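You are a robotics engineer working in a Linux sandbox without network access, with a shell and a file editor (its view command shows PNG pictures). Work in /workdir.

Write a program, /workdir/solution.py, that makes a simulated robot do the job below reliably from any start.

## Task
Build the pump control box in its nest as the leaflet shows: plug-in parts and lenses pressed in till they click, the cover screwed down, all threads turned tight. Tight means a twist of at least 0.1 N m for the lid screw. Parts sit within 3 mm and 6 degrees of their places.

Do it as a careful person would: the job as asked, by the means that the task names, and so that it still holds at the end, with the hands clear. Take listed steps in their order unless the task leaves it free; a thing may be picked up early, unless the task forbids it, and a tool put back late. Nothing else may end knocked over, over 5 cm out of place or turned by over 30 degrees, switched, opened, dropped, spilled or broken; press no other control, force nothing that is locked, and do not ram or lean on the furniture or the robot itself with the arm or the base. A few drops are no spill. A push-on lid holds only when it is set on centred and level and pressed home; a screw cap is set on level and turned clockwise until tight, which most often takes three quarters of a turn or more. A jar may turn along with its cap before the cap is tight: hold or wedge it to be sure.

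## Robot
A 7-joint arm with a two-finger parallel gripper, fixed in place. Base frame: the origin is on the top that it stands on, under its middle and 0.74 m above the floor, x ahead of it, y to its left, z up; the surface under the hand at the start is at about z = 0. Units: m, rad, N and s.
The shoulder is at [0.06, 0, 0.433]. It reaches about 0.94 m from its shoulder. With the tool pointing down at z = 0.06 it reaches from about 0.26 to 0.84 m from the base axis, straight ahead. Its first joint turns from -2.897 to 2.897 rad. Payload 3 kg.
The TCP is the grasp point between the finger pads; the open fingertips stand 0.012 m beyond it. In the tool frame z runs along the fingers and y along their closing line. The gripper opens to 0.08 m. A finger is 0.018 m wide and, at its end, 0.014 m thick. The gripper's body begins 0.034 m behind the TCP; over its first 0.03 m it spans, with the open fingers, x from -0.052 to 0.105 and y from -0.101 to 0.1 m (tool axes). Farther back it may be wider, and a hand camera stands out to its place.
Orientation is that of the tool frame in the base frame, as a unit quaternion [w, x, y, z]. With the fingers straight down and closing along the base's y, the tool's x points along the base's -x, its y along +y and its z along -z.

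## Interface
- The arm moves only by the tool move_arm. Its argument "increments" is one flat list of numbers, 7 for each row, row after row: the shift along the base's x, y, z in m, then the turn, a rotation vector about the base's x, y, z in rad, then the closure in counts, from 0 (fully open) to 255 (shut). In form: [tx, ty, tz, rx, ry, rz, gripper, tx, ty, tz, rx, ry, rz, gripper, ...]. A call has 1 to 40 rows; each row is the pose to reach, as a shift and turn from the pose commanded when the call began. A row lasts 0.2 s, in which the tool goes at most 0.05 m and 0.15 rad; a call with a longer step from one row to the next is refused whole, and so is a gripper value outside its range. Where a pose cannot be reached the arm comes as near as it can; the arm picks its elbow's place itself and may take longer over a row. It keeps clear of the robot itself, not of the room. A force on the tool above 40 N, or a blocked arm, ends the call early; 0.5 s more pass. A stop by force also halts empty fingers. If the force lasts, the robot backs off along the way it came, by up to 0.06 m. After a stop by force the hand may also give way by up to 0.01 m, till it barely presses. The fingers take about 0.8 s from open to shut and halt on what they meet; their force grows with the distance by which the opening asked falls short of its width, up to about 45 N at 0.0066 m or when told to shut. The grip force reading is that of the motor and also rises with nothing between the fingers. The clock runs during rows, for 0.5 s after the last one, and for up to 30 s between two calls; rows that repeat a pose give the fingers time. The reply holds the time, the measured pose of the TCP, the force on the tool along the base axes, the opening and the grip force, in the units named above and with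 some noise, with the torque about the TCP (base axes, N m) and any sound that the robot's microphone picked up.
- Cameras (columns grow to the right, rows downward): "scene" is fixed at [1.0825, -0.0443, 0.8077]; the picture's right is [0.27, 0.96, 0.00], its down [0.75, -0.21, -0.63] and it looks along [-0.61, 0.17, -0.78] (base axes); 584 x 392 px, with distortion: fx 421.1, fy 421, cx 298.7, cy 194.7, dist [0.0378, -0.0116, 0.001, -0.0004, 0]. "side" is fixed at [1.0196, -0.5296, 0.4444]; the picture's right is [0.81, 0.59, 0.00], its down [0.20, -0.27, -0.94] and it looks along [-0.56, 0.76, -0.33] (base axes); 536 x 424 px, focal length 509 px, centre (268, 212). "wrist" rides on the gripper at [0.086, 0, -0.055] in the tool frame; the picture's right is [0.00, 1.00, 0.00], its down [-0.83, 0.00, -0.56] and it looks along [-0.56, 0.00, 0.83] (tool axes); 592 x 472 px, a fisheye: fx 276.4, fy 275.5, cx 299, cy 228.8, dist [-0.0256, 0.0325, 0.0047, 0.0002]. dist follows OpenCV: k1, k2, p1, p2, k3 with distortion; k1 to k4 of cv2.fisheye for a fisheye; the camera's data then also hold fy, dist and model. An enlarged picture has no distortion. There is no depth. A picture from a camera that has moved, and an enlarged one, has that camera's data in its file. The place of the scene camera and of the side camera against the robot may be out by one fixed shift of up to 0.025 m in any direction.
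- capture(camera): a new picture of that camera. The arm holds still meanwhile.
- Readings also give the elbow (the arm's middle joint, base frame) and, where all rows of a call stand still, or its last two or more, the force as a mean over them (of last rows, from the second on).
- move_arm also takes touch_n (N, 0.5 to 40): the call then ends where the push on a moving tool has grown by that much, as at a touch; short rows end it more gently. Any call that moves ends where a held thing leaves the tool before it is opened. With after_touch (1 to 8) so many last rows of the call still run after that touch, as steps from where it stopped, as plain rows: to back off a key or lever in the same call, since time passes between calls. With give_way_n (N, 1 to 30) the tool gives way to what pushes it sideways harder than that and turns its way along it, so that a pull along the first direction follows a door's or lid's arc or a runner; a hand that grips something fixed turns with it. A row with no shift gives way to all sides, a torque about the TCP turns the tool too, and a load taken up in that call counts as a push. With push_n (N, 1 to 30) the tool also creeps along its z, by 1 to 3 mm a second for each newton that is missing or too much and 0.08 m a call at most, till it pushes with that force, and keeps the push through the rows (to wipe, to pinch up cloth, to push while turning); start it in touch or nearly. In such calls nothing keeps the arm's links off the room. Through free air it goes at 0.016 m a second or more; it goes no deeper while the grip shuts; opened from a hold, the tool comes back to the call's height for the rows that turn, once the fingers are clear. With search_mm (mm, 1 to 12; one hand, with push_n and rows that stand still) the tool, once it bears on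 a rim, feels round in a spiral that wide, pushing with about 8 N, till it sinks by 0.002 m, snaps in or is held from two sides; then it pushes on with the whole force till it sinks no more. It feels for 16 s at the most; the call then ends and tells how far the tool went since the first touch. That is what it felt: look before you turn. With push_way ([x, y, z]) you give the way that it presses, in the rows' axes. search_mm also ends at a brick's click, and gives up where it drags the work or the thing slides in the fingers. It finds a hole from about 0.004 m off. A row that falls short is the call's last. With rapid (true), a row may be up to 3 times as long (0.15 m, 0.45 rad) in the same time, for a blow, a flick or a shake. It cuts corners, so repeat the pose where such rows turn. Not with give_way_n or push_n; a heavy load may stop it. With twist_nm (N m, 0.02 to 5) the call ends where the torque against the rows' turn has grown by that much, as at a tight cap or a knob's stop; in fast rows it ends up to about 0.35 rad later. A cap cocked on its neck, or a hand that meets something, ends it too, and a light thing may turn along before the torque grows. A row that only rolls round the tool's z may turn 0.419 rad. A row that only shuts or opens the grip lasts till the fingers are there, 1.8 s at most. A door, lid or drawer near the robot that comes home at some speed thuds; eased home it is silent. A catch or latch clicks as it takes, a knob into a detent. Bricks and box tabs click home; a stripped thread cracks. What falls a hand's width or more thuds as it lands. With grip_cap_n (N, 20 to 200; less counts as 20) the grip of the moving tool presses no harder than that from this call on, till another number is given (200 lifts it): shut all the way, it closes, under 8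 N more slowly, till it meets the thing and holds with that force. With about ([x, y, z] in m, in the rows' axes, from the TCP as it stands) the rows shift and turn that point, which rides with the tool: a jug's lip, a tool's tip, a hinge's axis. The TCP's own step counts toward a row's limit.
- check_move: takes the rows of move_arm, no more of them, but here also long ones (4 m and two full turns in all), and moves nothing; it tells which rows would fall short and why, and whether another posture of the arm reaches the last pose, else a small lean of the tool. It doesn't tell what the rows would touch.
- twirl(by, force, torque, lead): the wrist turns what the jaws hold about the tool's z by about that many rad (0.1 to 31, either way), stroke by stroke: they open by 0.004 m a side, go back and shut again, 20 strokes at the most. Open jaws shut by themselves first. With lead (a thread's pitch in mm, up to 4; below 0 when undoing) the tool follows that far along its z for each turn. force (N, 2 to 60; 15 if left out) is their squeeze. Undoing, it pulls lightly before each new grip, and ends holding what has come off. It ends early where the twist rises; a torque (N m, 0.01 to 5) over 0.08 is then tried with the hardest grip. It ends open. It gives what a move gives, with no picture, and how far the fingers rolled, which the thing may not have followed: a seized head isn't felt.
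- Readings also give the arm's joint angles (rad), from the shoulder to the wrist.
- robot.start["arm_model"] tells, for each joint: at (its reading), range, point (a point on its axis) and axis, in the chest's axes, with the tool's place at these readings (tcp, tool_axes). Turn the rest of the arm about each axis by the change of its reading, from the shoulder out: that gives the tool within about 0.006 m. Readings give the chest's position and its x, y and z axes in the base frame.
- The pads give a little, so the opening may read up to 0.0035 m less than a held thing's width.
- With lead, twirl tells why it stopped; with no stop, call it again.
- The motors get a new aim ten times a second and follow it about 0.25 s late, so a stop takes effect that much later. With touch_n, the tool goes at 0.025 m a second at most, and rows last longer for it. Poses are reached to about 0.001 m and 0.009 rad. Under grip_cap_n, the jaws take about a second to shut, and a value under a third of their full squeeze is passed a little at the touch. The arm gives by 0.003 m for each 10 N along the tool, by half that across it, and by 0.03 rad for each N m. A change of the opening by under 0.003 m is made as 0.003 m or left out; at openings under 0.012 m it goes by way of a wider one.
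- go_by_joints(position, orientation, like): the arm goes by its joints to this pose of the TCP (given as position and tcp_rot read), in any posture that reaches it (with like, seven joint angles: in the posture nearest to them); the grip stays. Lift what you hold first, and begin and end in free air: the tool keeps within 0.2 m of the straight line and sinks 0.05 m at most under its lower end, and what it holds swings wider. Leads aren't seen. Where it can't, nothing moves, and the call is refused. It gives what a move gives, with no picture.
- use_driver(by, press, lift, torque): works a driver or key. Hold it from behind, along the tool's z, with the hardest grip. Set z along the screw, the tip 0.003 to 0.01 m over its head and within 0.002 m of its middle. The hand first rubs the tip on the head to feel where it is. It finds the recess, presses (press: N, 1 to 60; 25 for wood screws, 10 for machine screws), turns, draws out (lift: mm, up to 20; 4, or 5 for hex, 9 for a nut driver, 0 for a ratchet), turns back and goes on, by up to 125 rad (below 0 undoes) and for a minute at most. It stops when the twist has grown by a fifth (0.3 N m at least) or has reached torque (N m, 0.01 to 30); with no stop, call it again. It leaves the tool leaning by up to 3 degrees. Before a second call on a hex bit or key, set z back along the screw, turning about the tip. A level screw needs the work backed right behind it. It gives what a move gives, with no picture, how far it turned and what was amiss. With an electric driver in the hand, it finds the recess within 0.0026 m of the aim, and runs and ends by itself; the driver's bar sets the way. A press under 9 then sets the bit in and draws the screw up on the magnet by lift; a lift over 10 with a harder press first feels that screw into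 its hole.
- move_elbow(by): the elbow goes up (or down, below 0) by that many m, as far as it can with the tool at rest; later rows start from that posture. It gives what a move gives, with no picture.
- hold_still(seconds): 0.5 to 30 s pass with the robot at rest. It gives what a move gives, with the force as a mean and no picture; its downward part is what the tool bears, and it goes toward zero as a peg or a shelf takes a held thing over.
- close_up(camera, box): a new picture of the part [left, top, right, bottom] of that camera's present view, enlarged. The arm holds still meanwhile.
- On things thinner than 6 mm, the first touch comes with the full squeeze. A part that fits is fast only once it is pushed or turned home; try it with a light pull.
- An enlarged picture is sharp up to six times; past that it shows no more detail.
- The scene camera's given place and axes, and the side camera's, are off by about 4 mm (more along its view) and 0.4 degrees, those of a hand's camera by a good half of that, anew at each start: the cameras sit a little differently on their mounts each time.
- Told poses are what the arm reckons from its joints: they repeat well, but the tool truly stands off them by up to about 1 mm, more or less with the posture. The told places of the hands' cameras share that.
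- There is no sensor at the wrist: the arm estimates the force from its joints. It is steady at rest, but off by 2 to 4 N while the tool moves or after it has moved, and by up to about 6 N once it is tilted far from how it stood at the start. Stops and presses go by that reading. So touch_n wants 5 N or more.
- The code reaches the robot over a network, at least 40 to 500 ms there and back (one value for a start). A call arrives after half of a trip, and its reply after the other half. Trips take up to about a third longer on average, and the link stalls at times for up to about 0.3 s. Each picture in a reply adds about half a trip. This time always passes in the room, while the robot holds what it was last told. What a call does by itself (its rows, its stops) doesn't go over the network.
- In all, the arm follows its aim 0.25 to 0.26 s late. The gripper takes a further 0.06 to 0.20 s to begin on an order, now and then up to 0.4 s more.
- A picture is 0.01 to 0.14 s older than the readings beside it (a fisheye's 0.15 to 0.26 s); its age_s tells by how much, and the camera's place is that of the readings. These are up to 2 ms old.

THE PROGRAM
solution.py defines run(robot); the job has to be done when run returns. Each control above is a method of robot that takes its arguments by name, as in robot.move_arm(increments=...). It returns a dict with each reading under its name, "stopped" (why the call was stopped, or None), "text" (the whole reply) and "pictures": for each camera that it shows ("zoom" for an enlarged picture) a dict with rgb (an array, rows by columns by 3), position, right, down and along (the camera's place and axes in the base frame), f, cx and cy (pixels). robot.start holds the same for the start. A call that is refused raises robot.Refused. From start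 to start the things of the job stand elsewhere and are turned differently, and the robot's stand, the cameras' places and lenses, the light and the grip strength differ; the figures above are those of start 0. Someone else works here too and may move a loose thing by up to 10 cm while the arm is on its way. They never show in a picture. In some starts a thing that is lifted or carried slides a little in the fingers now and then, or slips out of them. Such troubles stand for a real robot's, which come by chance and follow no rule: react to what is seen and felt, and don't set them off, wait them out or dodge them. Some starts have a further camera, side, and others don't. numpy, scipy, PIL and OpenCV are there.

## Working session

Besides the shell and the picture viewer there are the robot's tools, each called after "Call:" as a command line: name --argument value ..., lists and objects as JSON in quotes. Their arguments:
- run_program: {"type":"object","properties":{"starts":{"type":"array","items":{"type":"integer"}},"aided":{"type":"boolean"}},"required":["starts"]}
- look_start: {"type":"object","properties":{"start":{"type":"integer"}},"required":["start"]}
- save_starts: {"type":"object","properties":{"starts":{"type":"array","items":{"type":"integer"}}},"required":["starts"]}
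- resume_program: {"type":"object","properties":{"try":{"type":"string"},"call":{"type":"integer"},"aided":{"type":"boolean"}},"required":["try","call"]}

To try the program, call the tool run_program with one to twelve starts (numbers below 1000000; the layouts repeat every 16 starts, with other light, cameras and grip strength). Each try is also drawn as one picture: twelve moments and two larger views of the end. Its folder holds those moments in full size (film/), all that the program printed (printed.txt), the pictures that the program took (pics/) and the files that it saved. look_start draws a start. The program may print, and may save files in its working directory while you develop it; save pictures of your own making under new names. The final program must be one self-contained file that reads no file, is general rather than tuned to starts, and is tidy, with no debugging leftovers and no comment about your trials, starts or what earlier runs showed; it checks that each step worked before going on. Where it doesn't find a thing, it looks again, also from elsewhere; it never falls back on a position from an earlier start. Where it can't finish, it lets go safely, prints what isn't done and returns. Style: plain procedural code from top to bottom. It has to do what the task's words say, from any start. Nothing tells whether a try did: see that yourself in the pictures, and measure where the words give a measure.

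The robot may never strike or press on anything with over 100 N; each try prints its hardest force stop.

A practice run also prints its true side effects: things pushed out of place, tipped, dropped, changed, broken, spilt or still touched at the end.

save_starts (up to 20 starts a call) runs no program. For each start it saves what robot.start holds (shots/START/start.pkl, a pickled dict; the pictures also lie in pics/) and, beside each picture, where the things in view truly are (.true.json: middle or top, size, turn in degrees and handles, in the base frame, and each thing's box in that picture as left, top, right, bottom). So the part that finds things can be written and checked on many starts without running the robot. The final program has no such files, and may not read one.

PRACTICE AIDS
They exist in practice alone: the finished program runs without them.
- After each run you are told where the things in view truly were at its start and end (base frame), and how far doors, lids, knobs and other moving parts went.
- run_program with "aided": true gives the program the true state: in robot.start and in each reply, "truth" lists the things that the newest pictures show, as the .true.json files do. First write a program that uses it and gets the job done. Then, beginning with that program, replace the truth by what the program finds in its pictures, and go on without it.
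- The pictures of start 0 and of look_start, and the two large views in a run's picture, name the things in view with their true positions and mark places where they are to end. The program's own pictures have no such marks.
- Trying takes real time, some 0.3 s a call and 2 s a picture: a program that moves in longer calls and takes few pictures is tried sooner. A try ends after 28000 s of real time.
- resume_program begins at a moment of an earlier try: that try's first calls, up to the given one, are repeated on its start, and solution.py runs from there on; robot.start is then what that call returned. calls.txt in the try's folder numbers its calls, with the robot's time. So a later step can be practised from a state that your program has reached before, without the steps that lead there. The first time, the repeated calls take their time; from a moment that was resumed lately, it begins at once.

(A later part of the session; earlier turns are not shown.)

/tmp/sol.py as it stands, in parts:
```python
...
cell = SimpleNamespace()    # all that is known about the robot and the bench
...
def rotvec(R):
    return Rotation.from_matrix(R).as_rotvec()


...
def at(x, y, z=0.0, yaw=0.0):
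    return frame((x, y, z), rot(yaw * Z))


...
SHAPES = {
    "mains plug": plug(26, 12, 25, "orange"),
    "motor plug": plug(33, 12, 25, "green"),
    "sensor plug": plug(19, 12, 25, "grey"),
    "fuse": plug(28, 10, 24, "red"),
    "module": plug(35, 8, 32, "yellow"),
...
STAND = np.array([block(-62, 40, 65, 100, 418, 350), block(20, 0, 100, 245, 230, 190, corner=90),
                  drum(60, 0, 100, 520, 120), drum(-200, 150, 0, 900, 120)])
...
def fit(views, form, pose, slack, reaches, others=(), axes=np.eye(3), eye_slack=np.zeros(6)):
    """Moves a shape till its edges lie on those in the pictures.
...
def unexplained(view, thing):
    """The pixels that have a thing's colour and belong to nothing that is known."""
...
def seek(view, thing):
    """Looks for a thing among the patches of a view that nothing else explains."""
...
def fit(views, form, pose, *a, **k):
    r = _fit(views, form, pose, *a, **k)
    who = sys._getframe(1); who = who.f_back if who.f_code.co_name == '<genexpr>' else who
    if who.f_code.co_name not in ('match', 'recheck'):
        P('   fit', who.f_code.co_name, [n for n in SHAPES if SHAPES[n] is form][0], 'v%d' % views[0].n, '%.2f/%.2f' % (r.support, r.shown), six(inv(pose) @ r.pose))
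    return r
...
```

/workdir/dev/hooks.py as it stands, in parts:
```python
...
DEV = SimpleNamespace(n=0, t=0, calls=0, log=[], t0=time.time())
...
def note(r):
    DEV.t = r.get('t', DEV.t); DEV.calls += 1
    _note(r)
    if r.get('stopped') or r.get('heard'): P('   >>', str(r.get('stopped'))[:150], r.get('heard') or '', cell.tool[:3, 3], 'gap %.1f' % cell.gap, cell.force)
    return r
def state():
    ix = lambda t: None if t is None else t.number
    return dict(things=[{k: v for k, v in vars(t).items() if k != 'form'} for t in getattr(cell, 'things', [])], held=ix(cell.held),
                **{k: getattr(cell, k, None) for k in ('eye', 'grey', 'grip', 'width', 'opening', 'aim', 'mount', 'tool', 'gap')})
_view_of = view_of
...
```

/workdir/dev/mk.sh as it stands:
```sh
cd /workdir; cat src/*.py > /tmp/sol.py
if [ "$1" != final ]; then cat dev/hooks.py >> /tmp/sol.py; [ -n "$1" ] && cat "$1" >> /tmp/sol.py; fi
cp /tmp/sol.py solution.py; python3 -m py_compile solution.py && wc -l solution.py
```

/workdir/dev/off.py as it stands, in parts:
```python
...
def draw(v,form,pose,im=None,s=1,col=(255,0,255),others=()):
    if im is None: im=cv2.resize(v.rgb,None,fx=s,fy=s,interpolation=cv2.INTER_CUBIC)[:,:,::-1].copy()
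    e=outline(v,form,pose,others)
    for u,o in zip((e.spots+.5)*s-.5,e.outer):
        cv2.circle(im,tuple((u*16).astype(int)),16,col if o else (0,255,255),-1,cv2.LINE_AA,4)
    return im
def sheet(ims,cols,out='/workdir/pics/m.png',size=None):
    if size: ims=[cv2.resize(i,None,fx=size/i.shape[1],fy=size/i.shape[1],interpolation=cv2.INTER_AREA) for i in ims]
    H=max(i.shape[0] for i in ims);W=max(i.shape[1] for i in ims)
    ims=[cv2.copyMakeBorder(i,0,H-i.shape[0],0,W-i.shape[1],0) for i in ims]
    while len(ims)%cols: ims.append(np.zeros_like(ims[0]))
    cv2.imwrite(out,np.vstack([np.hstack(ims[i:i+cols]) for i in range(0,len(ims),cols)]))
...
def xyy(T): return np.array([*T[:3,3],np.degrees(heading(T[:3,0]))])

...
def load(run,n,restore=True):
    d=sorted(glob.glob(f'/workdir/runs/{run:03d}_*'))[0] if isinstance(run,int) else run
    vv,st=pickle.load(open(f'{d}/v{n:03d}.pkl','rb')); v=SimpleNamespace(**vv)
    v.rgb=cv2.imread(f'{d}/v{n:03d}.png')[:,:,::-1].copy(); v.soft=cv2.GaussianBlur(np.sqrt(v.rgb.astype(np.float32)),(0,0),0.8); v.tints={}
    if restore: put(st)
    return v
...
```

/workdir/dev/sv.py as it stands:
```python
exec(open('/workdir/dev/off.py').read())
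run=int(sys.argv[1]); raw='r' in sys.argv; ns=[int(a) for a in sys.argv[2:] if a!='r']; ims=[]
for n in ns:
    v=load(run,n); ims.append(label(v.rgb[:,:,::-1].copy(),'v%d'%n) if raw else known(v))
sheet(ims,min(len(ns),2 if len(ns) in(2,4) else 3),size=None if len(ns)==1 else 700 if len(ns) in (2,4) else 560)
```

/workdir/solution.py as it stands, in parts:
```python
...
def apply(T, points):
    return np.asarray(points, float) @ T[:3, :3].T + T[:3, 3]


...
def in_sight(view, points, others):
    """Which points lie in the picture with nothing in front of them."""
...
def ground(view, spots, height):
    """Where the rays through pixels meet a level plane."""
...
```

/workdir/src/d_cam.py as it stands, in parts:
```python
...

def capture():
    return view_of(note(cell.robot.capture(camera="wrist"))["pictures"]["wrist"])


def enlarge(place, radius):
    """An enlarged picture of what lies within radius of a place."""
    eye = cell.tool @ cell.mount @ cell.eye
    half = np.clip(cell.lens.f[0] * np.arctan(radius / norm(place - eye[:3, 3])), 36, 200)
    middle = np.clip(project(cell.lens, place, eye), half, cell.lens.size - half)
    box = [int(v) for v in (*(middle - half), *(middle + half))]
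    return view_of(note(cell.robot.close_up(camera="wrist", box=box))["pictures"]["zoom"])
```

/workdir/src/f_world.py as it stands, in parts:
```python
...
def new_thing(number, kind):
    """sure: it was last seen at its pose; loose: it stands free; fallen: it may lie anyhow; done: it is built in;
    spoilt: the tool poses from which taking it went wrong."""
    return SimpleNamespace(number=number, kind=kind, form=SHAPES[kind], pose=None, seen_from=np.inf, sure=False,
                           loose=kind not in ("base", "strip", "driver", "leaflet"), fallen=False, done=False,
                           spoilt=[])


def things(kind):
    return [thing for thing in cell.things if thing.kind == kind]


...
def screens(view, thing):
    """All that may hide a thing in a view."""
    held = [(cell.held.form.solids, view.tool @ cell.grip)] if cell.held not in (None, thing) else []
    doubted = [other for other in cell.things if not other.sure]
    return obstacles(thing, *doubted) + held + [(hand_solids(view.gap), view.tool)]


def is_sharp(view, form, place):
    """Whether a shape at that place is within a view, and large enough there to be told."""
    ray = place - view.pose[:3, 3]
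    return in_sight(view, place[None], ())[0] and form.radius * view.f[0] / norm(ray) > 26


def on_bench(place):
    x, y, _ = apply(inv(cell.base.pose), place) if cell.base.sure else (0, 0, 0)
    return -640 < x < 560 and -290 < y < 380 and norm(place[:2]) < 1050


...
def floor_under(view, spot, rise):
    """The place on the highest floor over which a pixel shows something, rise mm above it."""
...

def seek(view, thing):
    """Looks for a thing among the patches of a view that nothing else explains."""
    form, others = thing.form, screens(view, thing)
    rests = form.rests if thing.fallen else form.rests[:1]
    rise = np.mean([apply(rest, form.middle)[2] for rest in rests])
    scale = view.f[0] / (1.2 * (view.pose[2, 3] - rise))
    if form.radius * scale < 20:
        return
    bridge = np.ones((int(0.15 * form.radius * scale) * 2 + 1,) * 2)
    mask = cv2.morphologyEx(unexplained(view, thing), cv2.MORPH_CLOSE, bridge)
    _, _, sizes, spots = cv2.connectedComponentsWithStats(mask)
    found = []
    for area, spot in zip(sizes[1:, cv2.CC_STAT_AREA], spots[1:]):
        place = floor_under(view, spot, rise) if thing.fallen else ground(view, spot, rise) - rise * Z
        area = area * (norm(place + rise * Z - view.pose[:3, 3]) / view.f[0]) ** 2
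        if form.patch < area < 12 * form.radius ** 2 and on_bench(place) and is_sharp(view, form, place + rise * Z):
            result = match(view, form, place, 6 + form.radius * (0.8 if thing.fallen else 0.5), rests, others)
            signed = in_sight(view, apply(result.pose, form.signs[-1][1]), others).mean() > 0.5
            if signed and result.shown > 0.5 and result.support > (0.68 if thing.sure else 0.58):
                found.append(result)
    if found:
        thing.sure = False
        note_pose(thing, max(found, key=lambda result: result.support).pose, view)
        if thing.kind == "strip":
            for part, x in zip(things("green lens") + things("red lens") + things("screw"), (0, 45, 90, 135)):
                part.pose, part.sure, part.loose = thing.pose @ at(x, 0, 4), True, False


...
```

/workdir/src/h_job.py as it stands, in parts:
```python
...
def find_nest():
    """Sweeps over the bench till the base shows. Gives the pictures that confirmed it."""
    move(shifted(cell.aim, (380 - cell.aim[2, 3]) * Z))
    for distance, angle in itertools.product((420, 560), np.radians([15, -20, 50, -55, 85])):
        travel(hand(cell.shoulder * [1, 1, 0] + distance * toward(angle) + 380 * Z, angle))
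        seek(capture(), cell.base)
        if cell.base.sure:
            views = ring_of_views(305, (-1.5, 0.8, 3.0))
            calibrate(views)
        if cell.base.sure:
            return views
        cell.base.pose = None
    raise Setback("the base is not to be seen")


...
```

View /workdir/pics/m.png

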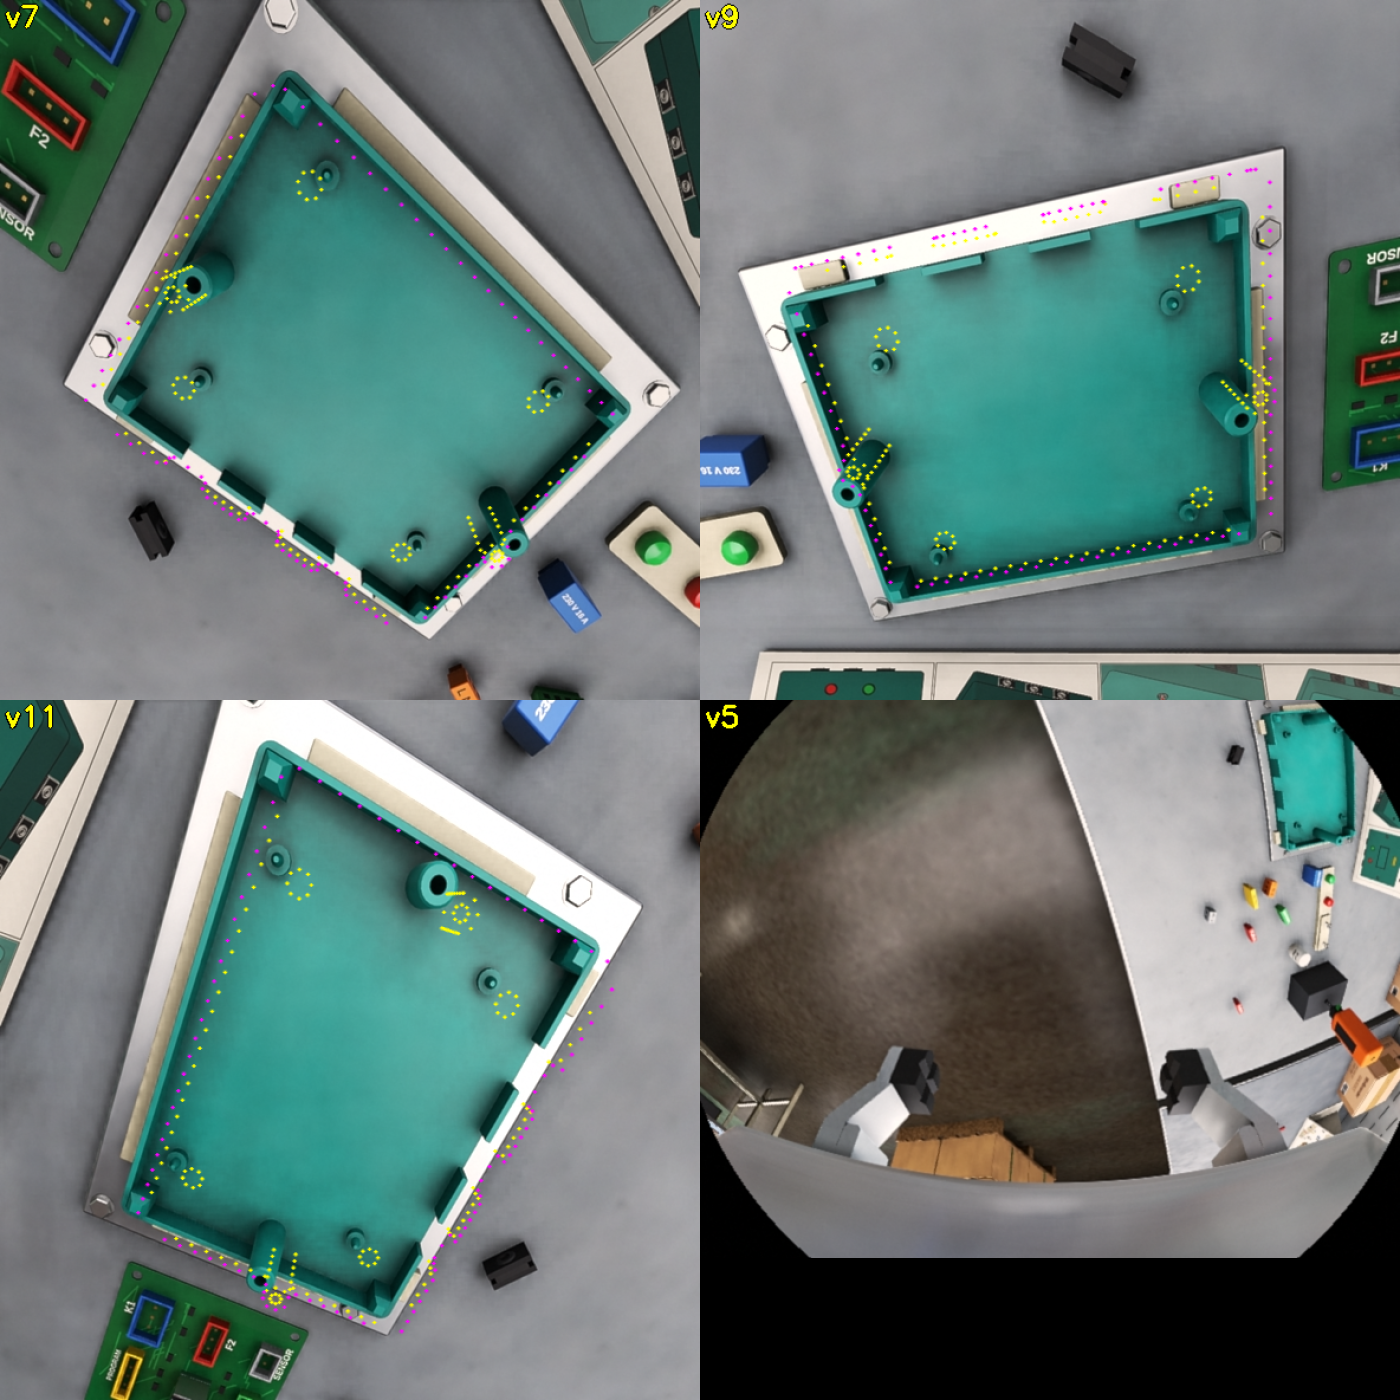

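```bash
cd /workdir; cat > /tmp/a.py <<'E'
exec(open('/workdir/dev/off.py').read())
for n in (0,3,5,15,17,21,23,25,27):
    v=load(20,n); M=inv(v.tool)@v.told; print(n,M[:3,3],np.degrees(rotvec(M[:3,:3]@load(20,0).told[:3,:3].T@load(20,0).tool[:3,:3])), v.tool[:3,3])
E
python3 /tmp/a.py; python3 dev/sv.py 20 r 0 3 15 17 21 23
```

```text
0 [ 86.5  -0.2 -55.4] [0. 0. 0.] [ 452.1 -176.6  268.7]
3 [ 86.3   -0.07 -55.61] [ 0.03  0.08 -0.04] [465.7 109.3 379.8]
5 [ 86.53  -0.01 -55.43] [-0.02  0.01 -0.05] [ 454.9 -144.4  379.9]
15 [ 86.39   0.44 -55.5 ] [-0.1  -0.01 -0.06] [330.  321.9 379.8]
17 [ 86.15  -0.69 -55.22] [ 0.08  0.   -0.05] [ 300.9 -344.2  380.5]
21 [ 85.71   0.55 -55.34] [-0.05 -0.05 -0.01] [ 96.4 418.2 379.7]
23 [ 86.34   0.27 -54.84] [-0.06 -0.05 -0.02] [601.  144.6 379.9]
25 [ 86.6   -0.59 -55.04] [ 0.04 -0.01 -0.03] [ 586.5 -191.5  379.7]
27 [ 86.31   0.34 -55.24] [-0.06 -0.04  0.01] [419.4 429.4 379.7]
```

View /workdir/pics/m.png

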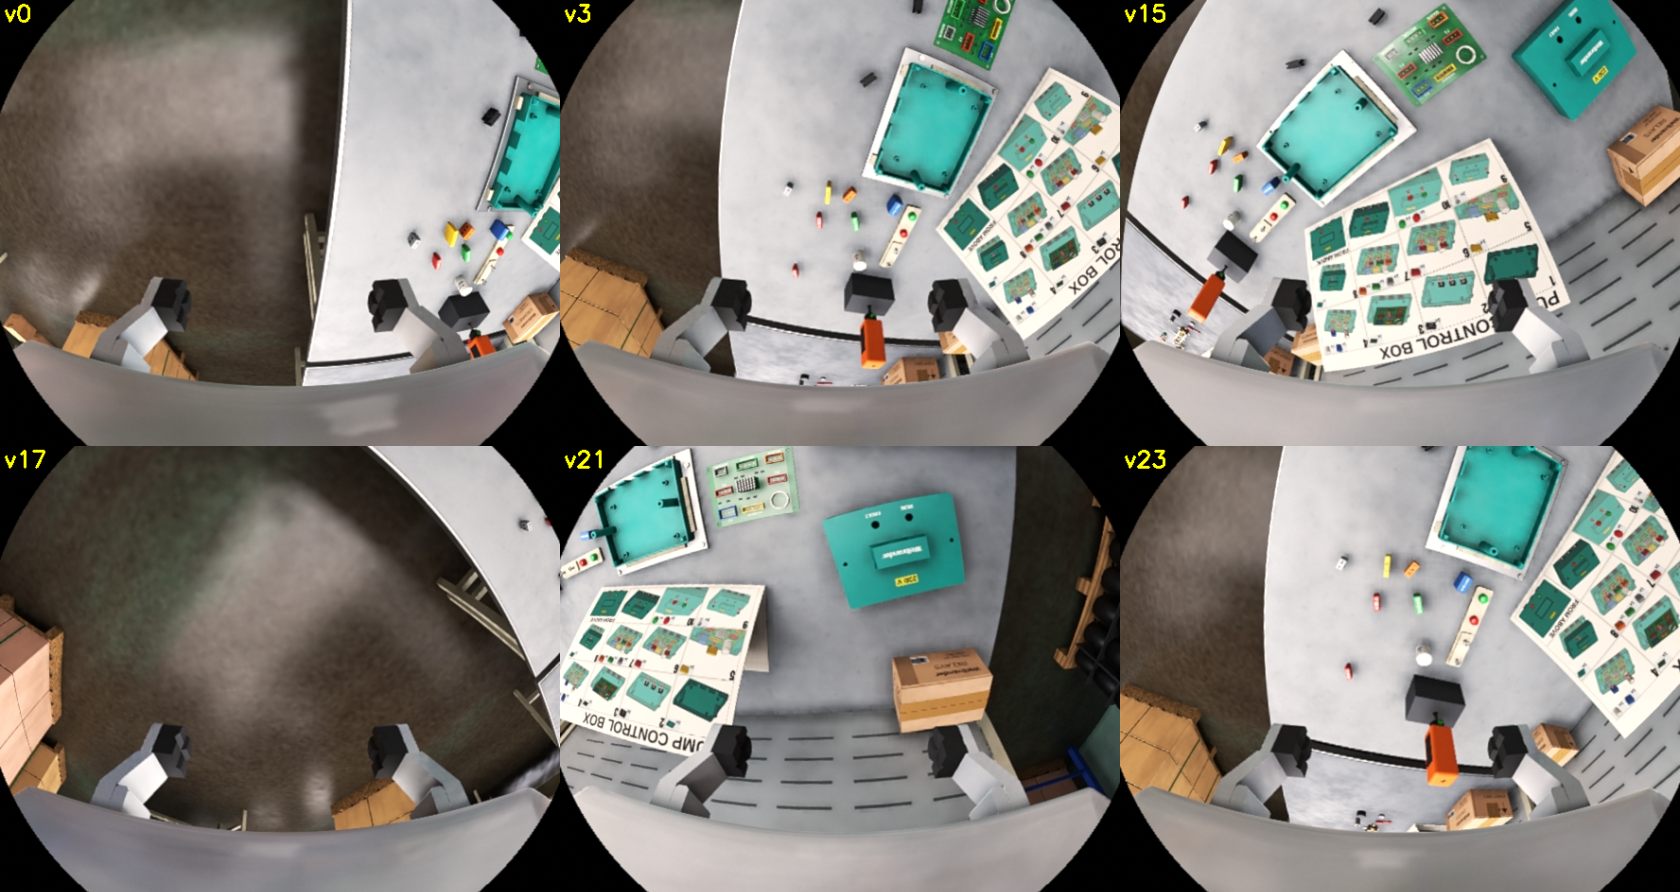

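```bash
cd /workdir; cat > /tmp/a.py <<'E'
exec(open('/workdir/dev/off.py').read())
_m=match
def match(*a):
    r=_m(*a); print('   match',a[2],a[3],xyy(r.pose),round(r.support,2),round(r.shown,2)); ims.append(draw(v,a[1],r.pose)); return r
ims=[]
for n in (3,15,21,23):
    v=load(20,n); print(n,cell.grey); seek(v,cell.base); ims.append(cv2.cvtColor(255*unexplained(v,cell.base),cv2.COLOR_GRAY2BGR))
sheet(ims,4,size=450)
E
python3 /tmp/a.py
```

```text
3 [1.06 1.   0.95]
   match [463.07 341.3   -0.  ] 70.60867298590802 [452.85 257.01  -0.    -0.21] 0.46 1.0
   match [417.83 792.24   0.  ] 70.60867298590802 [469.42 854.89   0.    51.91] 0.34 0.92
   match [591.56 754.43   0.  ] 70.60867298590802 [527.87 738.92   0.   -33.21] 0.35 1.0
15 [1.06 1.   0.95]
   match [ 28.35 395.3    0.  ] 70.60867298590802 [ 14.29 407.55   0.    11.81] 0.24 0.75
   match [434.63 263.84   0.  ] 70.60867298590802 [449.48 264.18   0.    -0.34] 0.41 1.0
   match [470.53 455.05   0.  ] 70.60867298590802 [457.72 478.07   0.   168.78] 0.42 1.0
   match [470.46 684.11   0.  ] 70.60867298590802 [479.51 694.24   0.   168.68] 0.34 0.98
21 [1.06 1.   0.95]
   match [424.66 266.71   0.  ] 70.60867298590802 [444.45 265.56   0.    -0.35] 0.57 0.75
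   match [ 14.08 401.13   0.  ] 70.60867298590802 [  9.39 405.3    0.    12.01] 0.33 1.0
   match [475.32 452.67   0.  ] 70.60867298590802 [545.59 464.71   0.    -4.28] 0.35 1.0
   match [556.79 661.04   0.  ] 70.60867298590802 [486.38 653.11   0.   143.67] 0.37 1.0
23 [1.06 1.   0.95]
   match [457.83 255.49   0.  ] 70.60867298590802 [447.61 258.74   0.     0.26] 0.53 0.72
   match [481.23 464.12   0.  ] 70.60867298590802 [ 449.68  408.31    0.   -179.73] 0.35 1.0
   match [486.88 735.92   0.  ] 70.60867298590802 [506.48 779.93   0.    71.41] 0.31 0.77
```

View /workdir/pics/m.png

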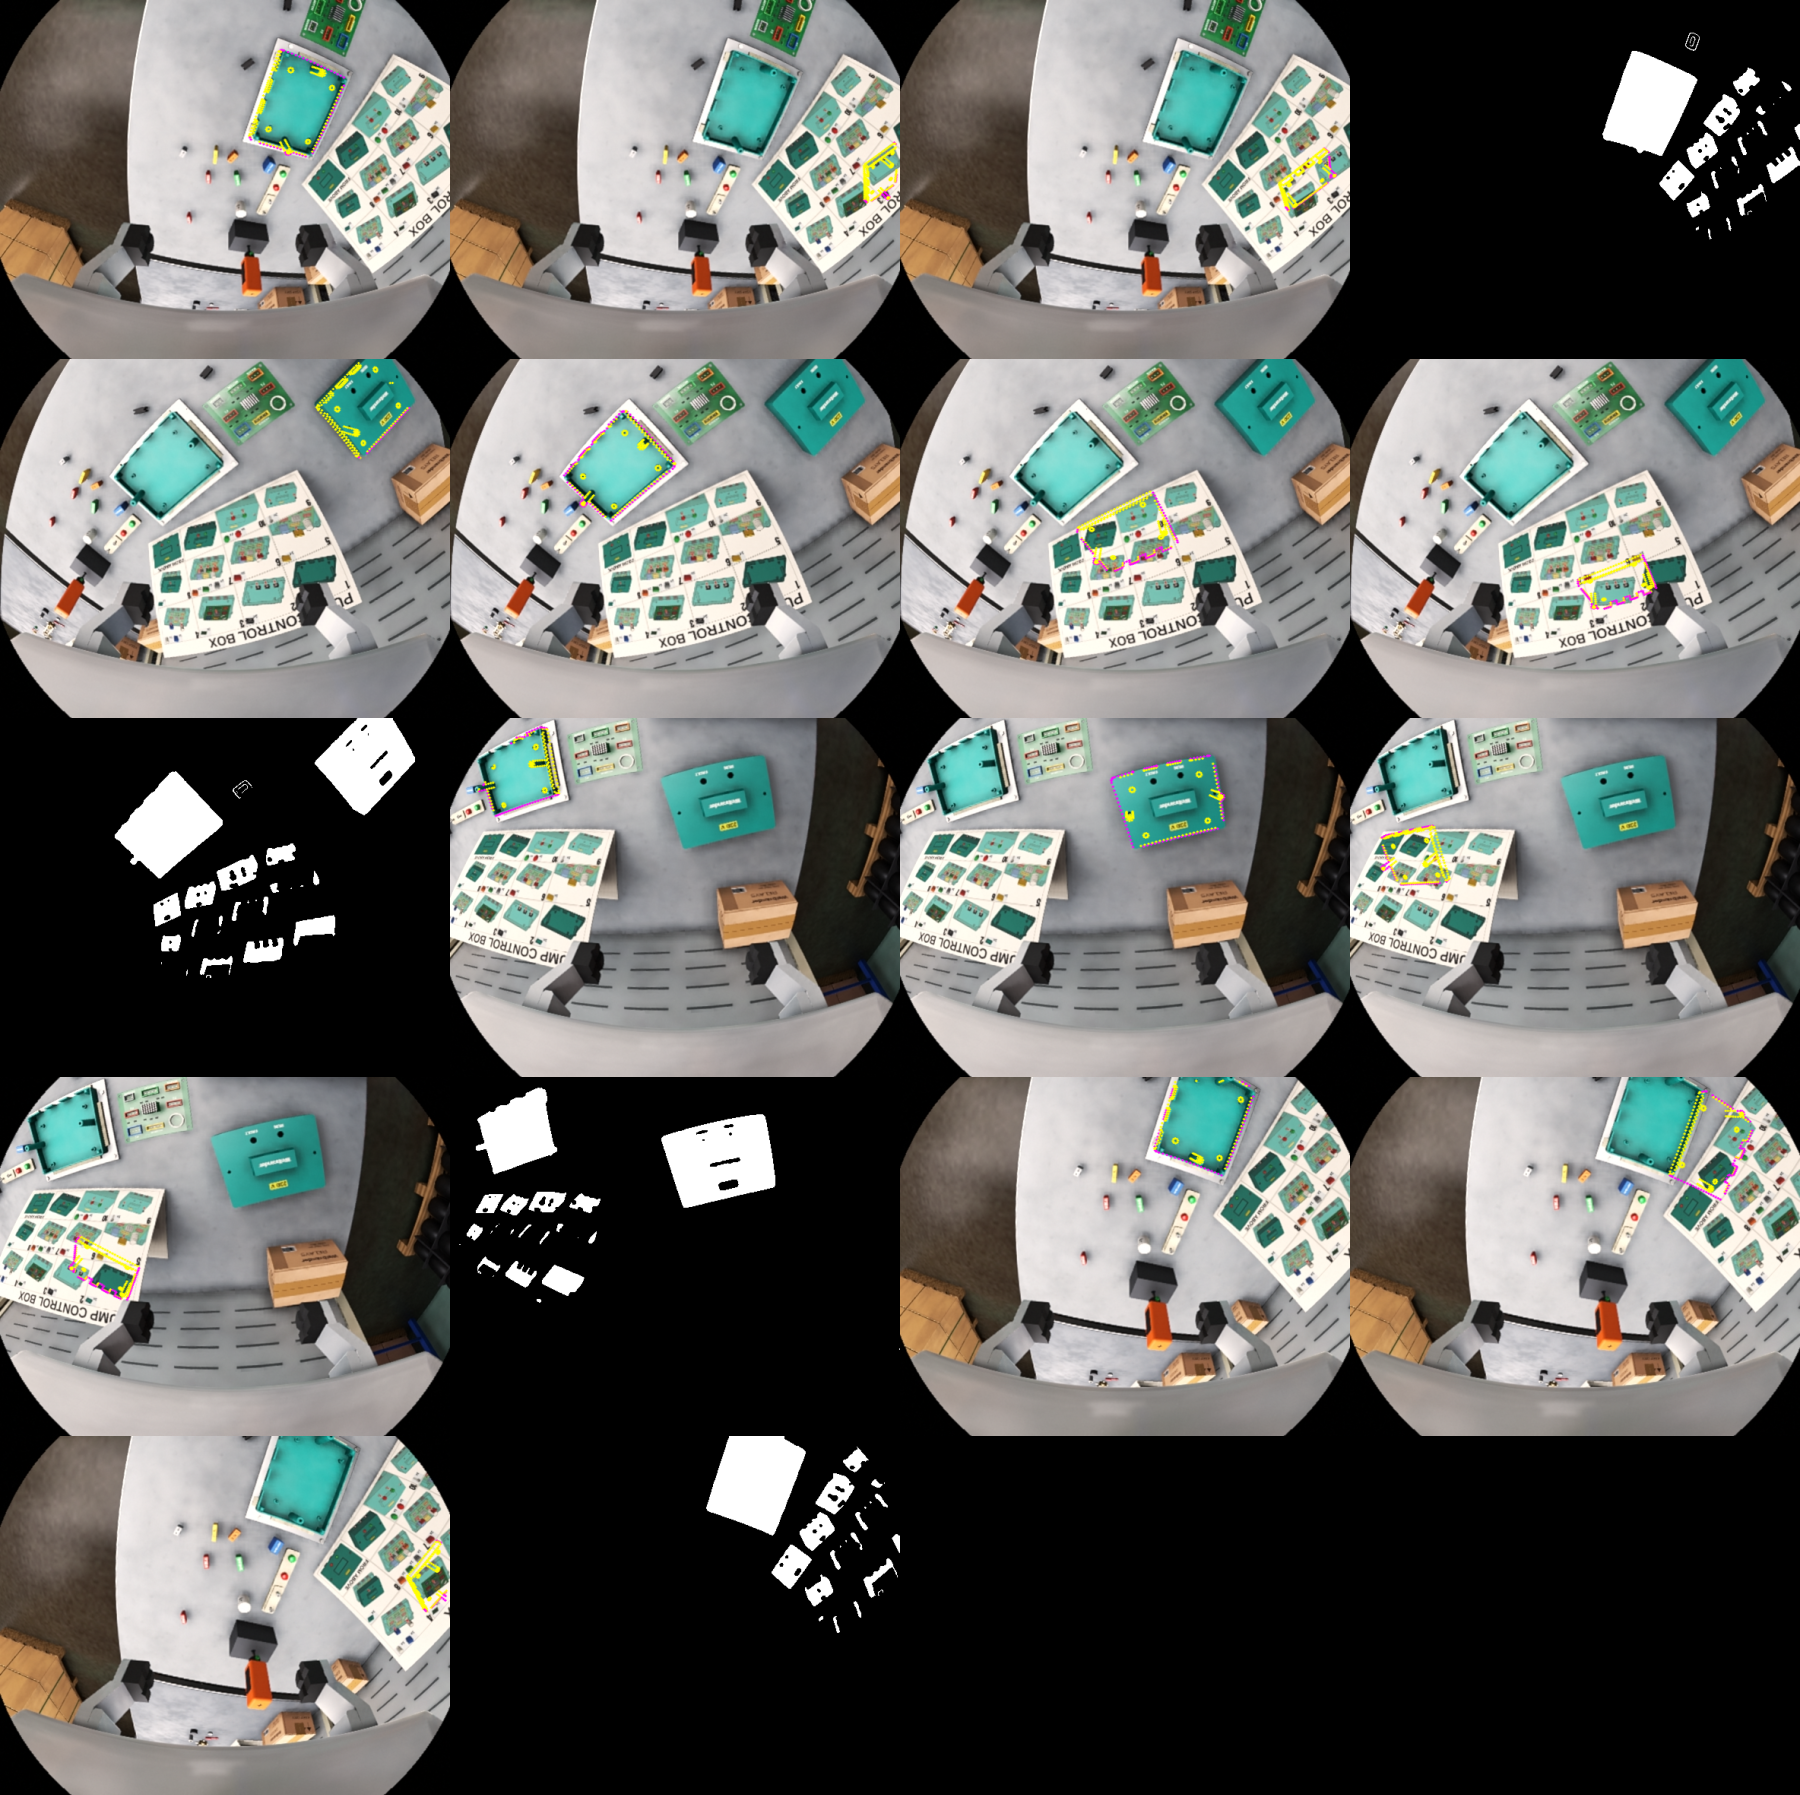

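```bash
cd /workdir; cat > /tmp/a.py <<'E'
exec(open('/workdir/dev/off.py').read())
EY=pickle.load(open('dev/eyes.pkl','rb'))
for s in list(EY)[:16]: print(s,EY[s][0][:3,3],np.degrees(rotvec(EY[s][0][:3,:3])))
vs=[load(20,n) for n in (7,9,11)]
B=at(450,265)
r=fit(vs,SHAPES['base'],B,(5, 5, 0.3, 0, 0, 3), (6, 4, 3, 2, 1, 1, 0.6, 0.6),[(STAND,np.eye(4))],eye_slack=(2,2,2,.1,.1,.1))
print(xyy(r.pose),r.support,r.eye[:3,3],np.degrees(rotvec(r.eye[:3,:3])))
r=fit(vs,SHAPES['base'],B,(5, 5, 0.3, 0, 0, 3), (6, 4, 3, 2, 1, 1, 0.6, 0.6),[(STAND,np.eye(4))],eye_slack=(2,2,2,.5,.5,.5))
print(xyy(r.pose),r.support,r.eye[:3,3],np.degrees(rotvec(r.eye[:3,:3])))
for n in (7,9,11,3,5,15,21,23):
    v=load(20,n); cell.eye=r.eye; q=fit([v],SHAPES['base'],B,(5, 5, 0, 0, 0, 3), (8,6, 4, 3, 2, 1, 1, 0.6, 0.6),[(STAND,np.eye(4))]); print(n,xyy(q.pose),round(q.support,2))
E
python3 /tmp/a.py; cat runs/020_start2/pics/*003*json | head -c 900; ls runs/020_start2/pics | head
```

```text
0 [ 0.85  1.74 -0.72] [-0.1  -0.03  0.31]
1 [-0.91  1.26 -1.23] [-0.22  0.05  0.08]
2 [ 1.47 -3.21 -4.48] [-1.    0.09  0.  ]
3 [0.57 0.09 1.78] [-0.04  0.11  0.15]
4 [-0.33  0.46 -0.37] [-0.15  0.21  0.16]
5 [ 0.17 -2.06  3.51] [-0.41  0.07 -0.19]
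6 [4.17 1.81 2.24] [ 0.33 -0.27 -0.3 ]
7 [-0.51 -1.1  -0.34] [-0.23  0.21  0.14]
8 [-1.38 -2.41 -1.27] [-0.61  0.64  0.41]
9 [ 1.29  0.69 -1.63] [-0.2   0.1   0.18]
10 [-3.68 -0.27 -2.69] [-0.06  0.32  0.23]
11 [-0.65  0.63 -1.37] [-0.13 -0.03 -0.01]
12 [ 1.89 -1.43 -0.33] [-0.04  0.02  0.02]
13 [-0.9  -0.22 -4.06] [-0.2   0.15  0.21]
14 [-3.02 -1.21 -1.38] [-0.38  0.44  0.2 ]
15 [ 2.17 -2.26 -3.67] [-0.74 -0.22 -0.21]
[449.56 265.07  -0.06  -0.07] 0.8980079348629797 [ 1.66  0.78 -3.28] [-0.13  0.05  0.01]
[449.49 265.11  -0.06   0.36] 0.899700872246985 [ 0.93  0.44 -3.38] [-0.19  0.3  -0.34]
7 [449.59 265.13   0.     0.35] 0.89
9 [449.44 265.03   0.     0.37] 0.89
11 [449.45 265.16   0.     0.36] 0.93
3 [450.52 260.65   0.     0.3 ] 0.5
5 [443.38 260.76   0.     0.29] 0.67
15 [449.44 265.91   0.     0.32] 0.48
21 [446.18 267.87   0.     0.32] 0.62
23 [446.04 260.37   0.     0.4 ] 0.6
{"position": [0.3821, 0.0866, 0.4349], "right": [-0.2629, 0.9648, -0.0011], "down": [0.7951, 0.2174, 0.5662], "along": [0.5466, 0.148, -0.8243], "f": 276.4, "cx": 299.0, "cy": 228.8, "fy": 275.5, "dist": [-0.0256, 0.0325, 0.0047, 0.0002], "model": "fisheye", "age_s": 0.246}000_scene.json
000_scene.png
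000_side.json
000_side.png
000_wrist.json
000_wrist.png
003_wrist.json
003_wrist.png
006_wrist.json
006_wrist.png
```

```bash
cd /workdir; ls runs/020_start2/pics | sed -n 10,20p; cat runs/020_start2/pics/*zoom*json | head -c 700; python3 -c "
import cv2;print(cv2.imread('runs/020_start2/v007.png').shape)"
```

```text
006_wrist.png
008_zoom.json
008_zoom.png
011_zoom.json
011_zoom.png
013_zoom.json
013_zoom.png
018_wrist.json
018_wrist.png
021_wrist.json
021_wrist.png
{"position": [0.3927, 0.3207, 0.3604], "right": [0.7892, 0.6142, -0.0008], "down": [0.5085, -0.6525, 0.5619], "along": [0.3446, -0.4439, -0.8272], "f": 577.3, "cx": 294.4, "cy": 561.3, "age_s": 0.243}{"position": [0.4285, 0.1756, 0.3605], "right": [-0.9826, 0.1858, 0.0025], "down": [0.1554, 0.8145, 0.5591], "along": [0.1018, 0.5497, -0.8291], "f": 581.7, "cx": 299.1, "cy": 560.0, "age_s": 0.251}{"position": [0.5181, 0.2913, 0.3609], "right": [0.4299, -0.9029, 0.0001], "down": [-0.7483, -0.3563, 0.5595], "along": [-0.5052, -0.2407, -0.8288], "f": 581.7, "cx": 299.1, "cy": 560.0, "age_s": 0.258}(592, 592, 3)
```

```bash
cd /workdir; python3 - <<'E'
import re
def sub(f,a,b):
    s=open(f).read(); assert s.count(a)==1,(f,a,s.count(a)); open(f,'w').write(s.replace(a,b))
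sub('src/d_cam.py','''def capture():
    return''','''def steady():
    """Pictures are a little older than their readings, so the arm has to be at rest."""
    note(cell.robot.hold_still(seconds=0.5))


def capture():
    steady()
    return''')
sub('src/d_cam.py','''    eye = cell.tool @ cell.mount @ cell.eye
''','''    steady()
    eye = cell.tool @ cell.mount @ cell.eye
''')
sub('src/f_world.py','''def seek(view, thing):
    """Looks for a thing among the patches of a view that nothing else explains."""
    form, others = thing.form, screens(view, thing)
    rests = form.rests if thing.fallen else form.rests[:1]
    rise = np.mean([apply(rest, form.middle)[2] for rest in rests])
    scale = view.f[0] / (1.2 * (view.pose[2, 3] - rise))
    if form.radius * scale < 20:
        return
    bridge = np.ones((int(0.15 * form.radius * scale) * 2 + 1,) * 2)
    mask = cv2.morphologyEx(unexplained(view, thing), cv2.MORPH_CLOSE, bridge)
    _, _, sizes, spots = cv2.connectedComponentsWithStats(mask)
    found = []
    for area, spot in zip(sizes[1:, cv2.CC_STAT_AREA], spots[1:]):
        place = floor_under(view, spot, rise) if thing.fallen else ground(view, spot, rise) - rise * Z
        area = area * (norm(place + rise * Z - view.pose[:3, 3]) / view.f[0]) ** 2
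        if form.patch < area < 12 * form.radius ** 2 and on_bench(place) and is_sharp(view, form, place + rise * Z):
            result = match(view, form, place, 6 + form.radius * (0.8 if thing.fallen else 0.5), rests, others)
            signed = in_sight(view, apply(result.pose, form.signs[-1][1]), others).mean() > 0.5
            if signed and result.shown > 0.5 and result.support > (0.68 if thing.sure else 0.58):
                found.append(result)
''','''def rests_of(thing):
    return thing.form.rests if thing.fallen else thing.form.rests[:1]


def patches(view, thing):
    """The places where a view shows a patch of a thing's colour and size, the fullest patches first."""
    form = thing.form
    rise = np.mean([apply(rest, form.middle)[2] for rest in rests_of(thing)])
    scale = view.f[0] / (1.2 * (view.pose[2, 3] - rise))
    if form.radius * scale < 20:
        return []
    bridge = np.ones((int(0.15 * form.radius * scale) * 2 + 1,) * 2)
    mask = unexplained(view, thing)
    count, labels, sizes, spots = cv2.connectedComponentsWithStats(cv2.morphologyEx(mask, cv2.MORPH_CLOSE, bridge))
    places = []
    for k in sorted(range(1, count), key=lambda k: -mask[labels == k].mean()):
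        place = floor_under(view, spots[k], rise) if thing.fallen else ground(view, spots[k], rise) - rise * Z
        area = sizes[k, cv2.CC_STAT_AREA] * (norm(place + rise * Z - view.pose[:3, 3]) / view.f[0]) ** 2
        if form.patch < area < 12 * form.radius ** 2 and on_bench(place) and is_sharp(view, form, place + rise * Z):
            places.append(place)
    return places


def seek(view, thing):
    """Looks for a thing among the patches of a view that nothing else explains."""
    form, others, found = thing.form, screens(view, thing), []
    for place in patches(view, thing):
        result = match(view, form, place, 6 + form.radius * (0.8 if thing.fallen else 0.5), rests_of(thing), others)
        signed = in_sight(view, apply(result.pose, form.signs[-1][1]), others).mean() > 0.5
        if signed and result.shown > 0.5 and result.support > (0.68 if thing.sure else 0.58):
            found.append(result)
''')
sub('src/h_job.py','''        seek(capture(), cell.base)
        if cell.base.sure:
''','''        for place in patches(capture(), cell.base)[:3]:
            if not cell.base.sure:
                seek(enlarge(place, 170), cell.base)
        if cell.base.sure:
''')
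sub('src/h_job.py','(6, 4, 3, 2, 1, 1, 0.6, 0.6),\n','(9, 6, 4, 3, 2, 1, 1, 0.6, 0.6),\n')
sub('dev/hooks.py',"for k in ('eye', 'grey',","for k in ('shoulder', 'eye', 'grey',")
E
cat > dev/res.py <<'E'
# usage: res.py run call  -> solution.py that resumes there
import sys,glob,pickle,base64,os,zlib
run,n=int(sys.argv[1]),int(sys.argv[2]); d=sorted(glob.glob(f'/workdir/runs/{run:03d}_*'))[0]
st=pickle.load(open(f'{d}/s{n:03d}.pkl','rb'))
lens=st.get('lens') or pickle.load(open(f'{d}/v000.pkl','rb'))[0]; st['lens']=lens
open('/tmp/extra.py','w').write(f'''
import base64, zlib
ST = pickle.loads(zlib.decompress(base64.b64decode({base64.b64encode(zlib.compress(pickle.dumps(st)))!r})))
def begin(robot):
    cell.robot, cell.heard = robot, ""
    DEV.calls = {n}; note(robot.start)
    for k, x in ST.items():
        if k not in ('things', 'held', 'tool', 'gap') and x is not None: setattr(cell, k, x)
    cell.lens = SimpleNamespace(**ST['lens']); cell.held = None
    cell.things = [SimpleNamespace(**{{**vars(new_thing(t['number'], t['kind'])), **t}}) for t in ST['things']]; cell.base = things('base')[0]
def survey(): pass
_steps = leaflet_steps
def leaflet_steps():
    return [(k, h, [s for s in seats if not any(t.done and norm((t.pose - h.pose @ s)[:3, 3]) < 10 for t in things(k))]) for k, h, seats in _steps()]
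_state = state
def state(): return dict(_state(), lens=ST['lens'])
''' + (open(sys.argv[3]).read() if len(sys.argv)>3 else ''))
os.system('sh /workdir/dev/mk.sh /tmp/extra.py'); print(os.path.basename(d))
E
cat > dev/ed.py <<'E'
def sub(f,a,b):
    f='/workdir/'+f; s=open(f).read(); assert s.count(a)==1,(f,a,s.count(a)); open(f,'w').write(s.replace(a,b))
E
sh dev/mk.sh
```

```text
1443 solution.py
```

Call:
run_program --starts '[2]'

```text
start 2: the program ran to its end; ended at 95 s after 73 calls; force stops 0; side effects: none; picture: runs/021_start2/film.png
truly, at the start (base frame, m): cable grommet middle [0.401, 0.135, 0.009], turned -35.0 degrees; cable grommet middle [0.255, 0.172, 0.009], turned 11.0 degrees; cable grommet middle [0.191, 0.127, 0.009], turned -12.0 degrees; control board middle [0.232, 0.275, 0.014], turned 0.0 degrees; control box cover middle [0.008, 0.404, 0.029], turned 12.0 degrees; mains plug middle [0.611, 0.164, 0.013], turned -24.0 degrees; motor plug middle [0.668, 0.192, 0.013], turned 26.0 degrees; sensor plug middle [0.628, 0.05, 0.013], turned -16.0 degrees; fuse carrier middle [0.684, 0.123, 0.012], turned 16.0 degrees; fuse carrier middle [0.844, 0.099, 0.012], turned 18.0 degrees; motor relay middle [0.607, 0.252, 0.018], turned -11.0 degrees; program module middle [0.614, 0.124, 0.016], turned 9.0 degrees; plug-in capacitor middle [0.76, 0.23, 0.022], turned -16.0 degrees; green lamp lens middle [0.625, 0.3, 0.014], turned 0.0 degrees; red lamp lens middle [0.67, 0.3, 0.014], turned 0.0 degrees; lid screw middle [0.715, 0.3, 0.016], turned 0.0 degrees
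truly, at the end (base frame, m): cable grommet middle [0.401, 0.135, 0.009], turned -35.0 degrees; cable grommet middle [0.255, 0.172, 0.009], turned 11.0 degrees; cable grommet middle [0.191, 0.127, 0.009], turned -12.0 degrees; control board middle [0.232, 0.275, 0.014], turned 0.0 degrees; control box cover middle [0.008, 0.404, 0.029], turned 12.0 degrees; mains plug middle [0.611, 0.164, 0.013], turned -24.0 degrees; motor plug middle [0.668, 0.192, 0.013], turned 26.0 degrees; sensor plug middle [0.628, 0.05, 0.013], turned -16.0 degrees; fuse carrier middle [0.684, 0.123, 0.012], turned 16.0 degrees; fuse carrier middle [0.844, 0.099, 0.012], turned 18.0 degrees; motor relay middle [0.607, 0.252, 0.018], turned -11.0 degrees; program module middle [0.614, 0.124, 0.016], turned 9.0 degrees; plug-in capacitor middle [0.76, 0.23, 0.022], turned -16.0 degrees; green lamp lens middle [0.625, 0.3, 0.014], turned 0.0 degrees; red lamp lens middle [0.67, 0.3, 0.014], turned 0.0 degrees; lid screw middle [0.715, 0.3, 0.016], turned 0.0 degrees
Stopped, as the base is not to be seen. Not built in: grommet, grommet, grommet, board, relay, capacitor, module, fuse, fuse, sensor plug, motor plug, mains plug, cover, screw, screw, green lens, red lens.
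  95 c74 END real 74
```

```bash
cd /workdir; ls runs/021_start2/v*.png | xargs -n1 basename | head -12 | tr '\n' ' '; cat > /tmp/a.py <<'E'
exec(open('/workdir/dev/off.py').read())
_m=match
def match(*a):
    r=_m(*a); print('   match',a[2],a[3],xyy(r.pose),round(r.support,2),round(r.shown,2)); ims.append(draw(v,a[1],r.pose)); return r
ims=[]
for f in sorted(glob.glob('runs/021*/v*.png'))[1:8]:
    v=load(21,int(f[-7:-4])); print(v.n,v.fisheye is None, patches(v,cell.base)); 
    if v.fisheye is None: seek(v,cell.base); ims.append(cv2.cvtColor(255*unexplained(v,cell.base),cv2.COLOR_GRAY2BGR))
sheet(ims,4,size=400)
E
python3 /tmp/a.py
```

```text
v000.png v004.png v006.png v008.png v010.png v013.png v015.png v019.png v021.png v023.png v025.png v028.png 4 False [array([464.21, 343.11,   0.  ]), array([419.89, 791.41,   0.  ]), array([590.98, 753.46,   0.  ])]
6 True [array([442.28, 348.72,   0.  ])]
   match [442.28 348.72   0.  ] 70.60867298590802 [450.69 260.83   0.    -0.16] 0.53 0.94
8 True [array([487.21, 780.44,   0.  ]), array([390.71, 488.89,   0.  ])]
   match [487.21 780.44   0.  ] 70.60867298590802 [522.59 760.12   0.   -16.47] 0.28 1.0
   match [390.71 488.89   0.  ] 70.60867298590802 [446.73 508.5    0.    72.  ] 0.27 0.72
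10 True [array([527.39, 764.73,   0.  ]), array([473.42, 504.78,   0.  ])]
   match [527.39 764.73   0.  ] 70.60867298590802 [546.18 750.39   0.   161.5 ] 0.3 1.0
   match [473.42 504.78   0.  ] 70.60867298590802 [ 500.06  486.47    0.   -105.19] 0.27 0.6
13 False [array([462.51, 263.98,   0.  ])]
15 True []
19 False [array([434.9 , 263.83,   0.  ]), array([ 29.34, 396.02,   0.  ]), array([472.99, 684.8 ,   0.  ]), array([471.11, 454.86,   0.  ])]xargs: basename: terminated by signal 13
```

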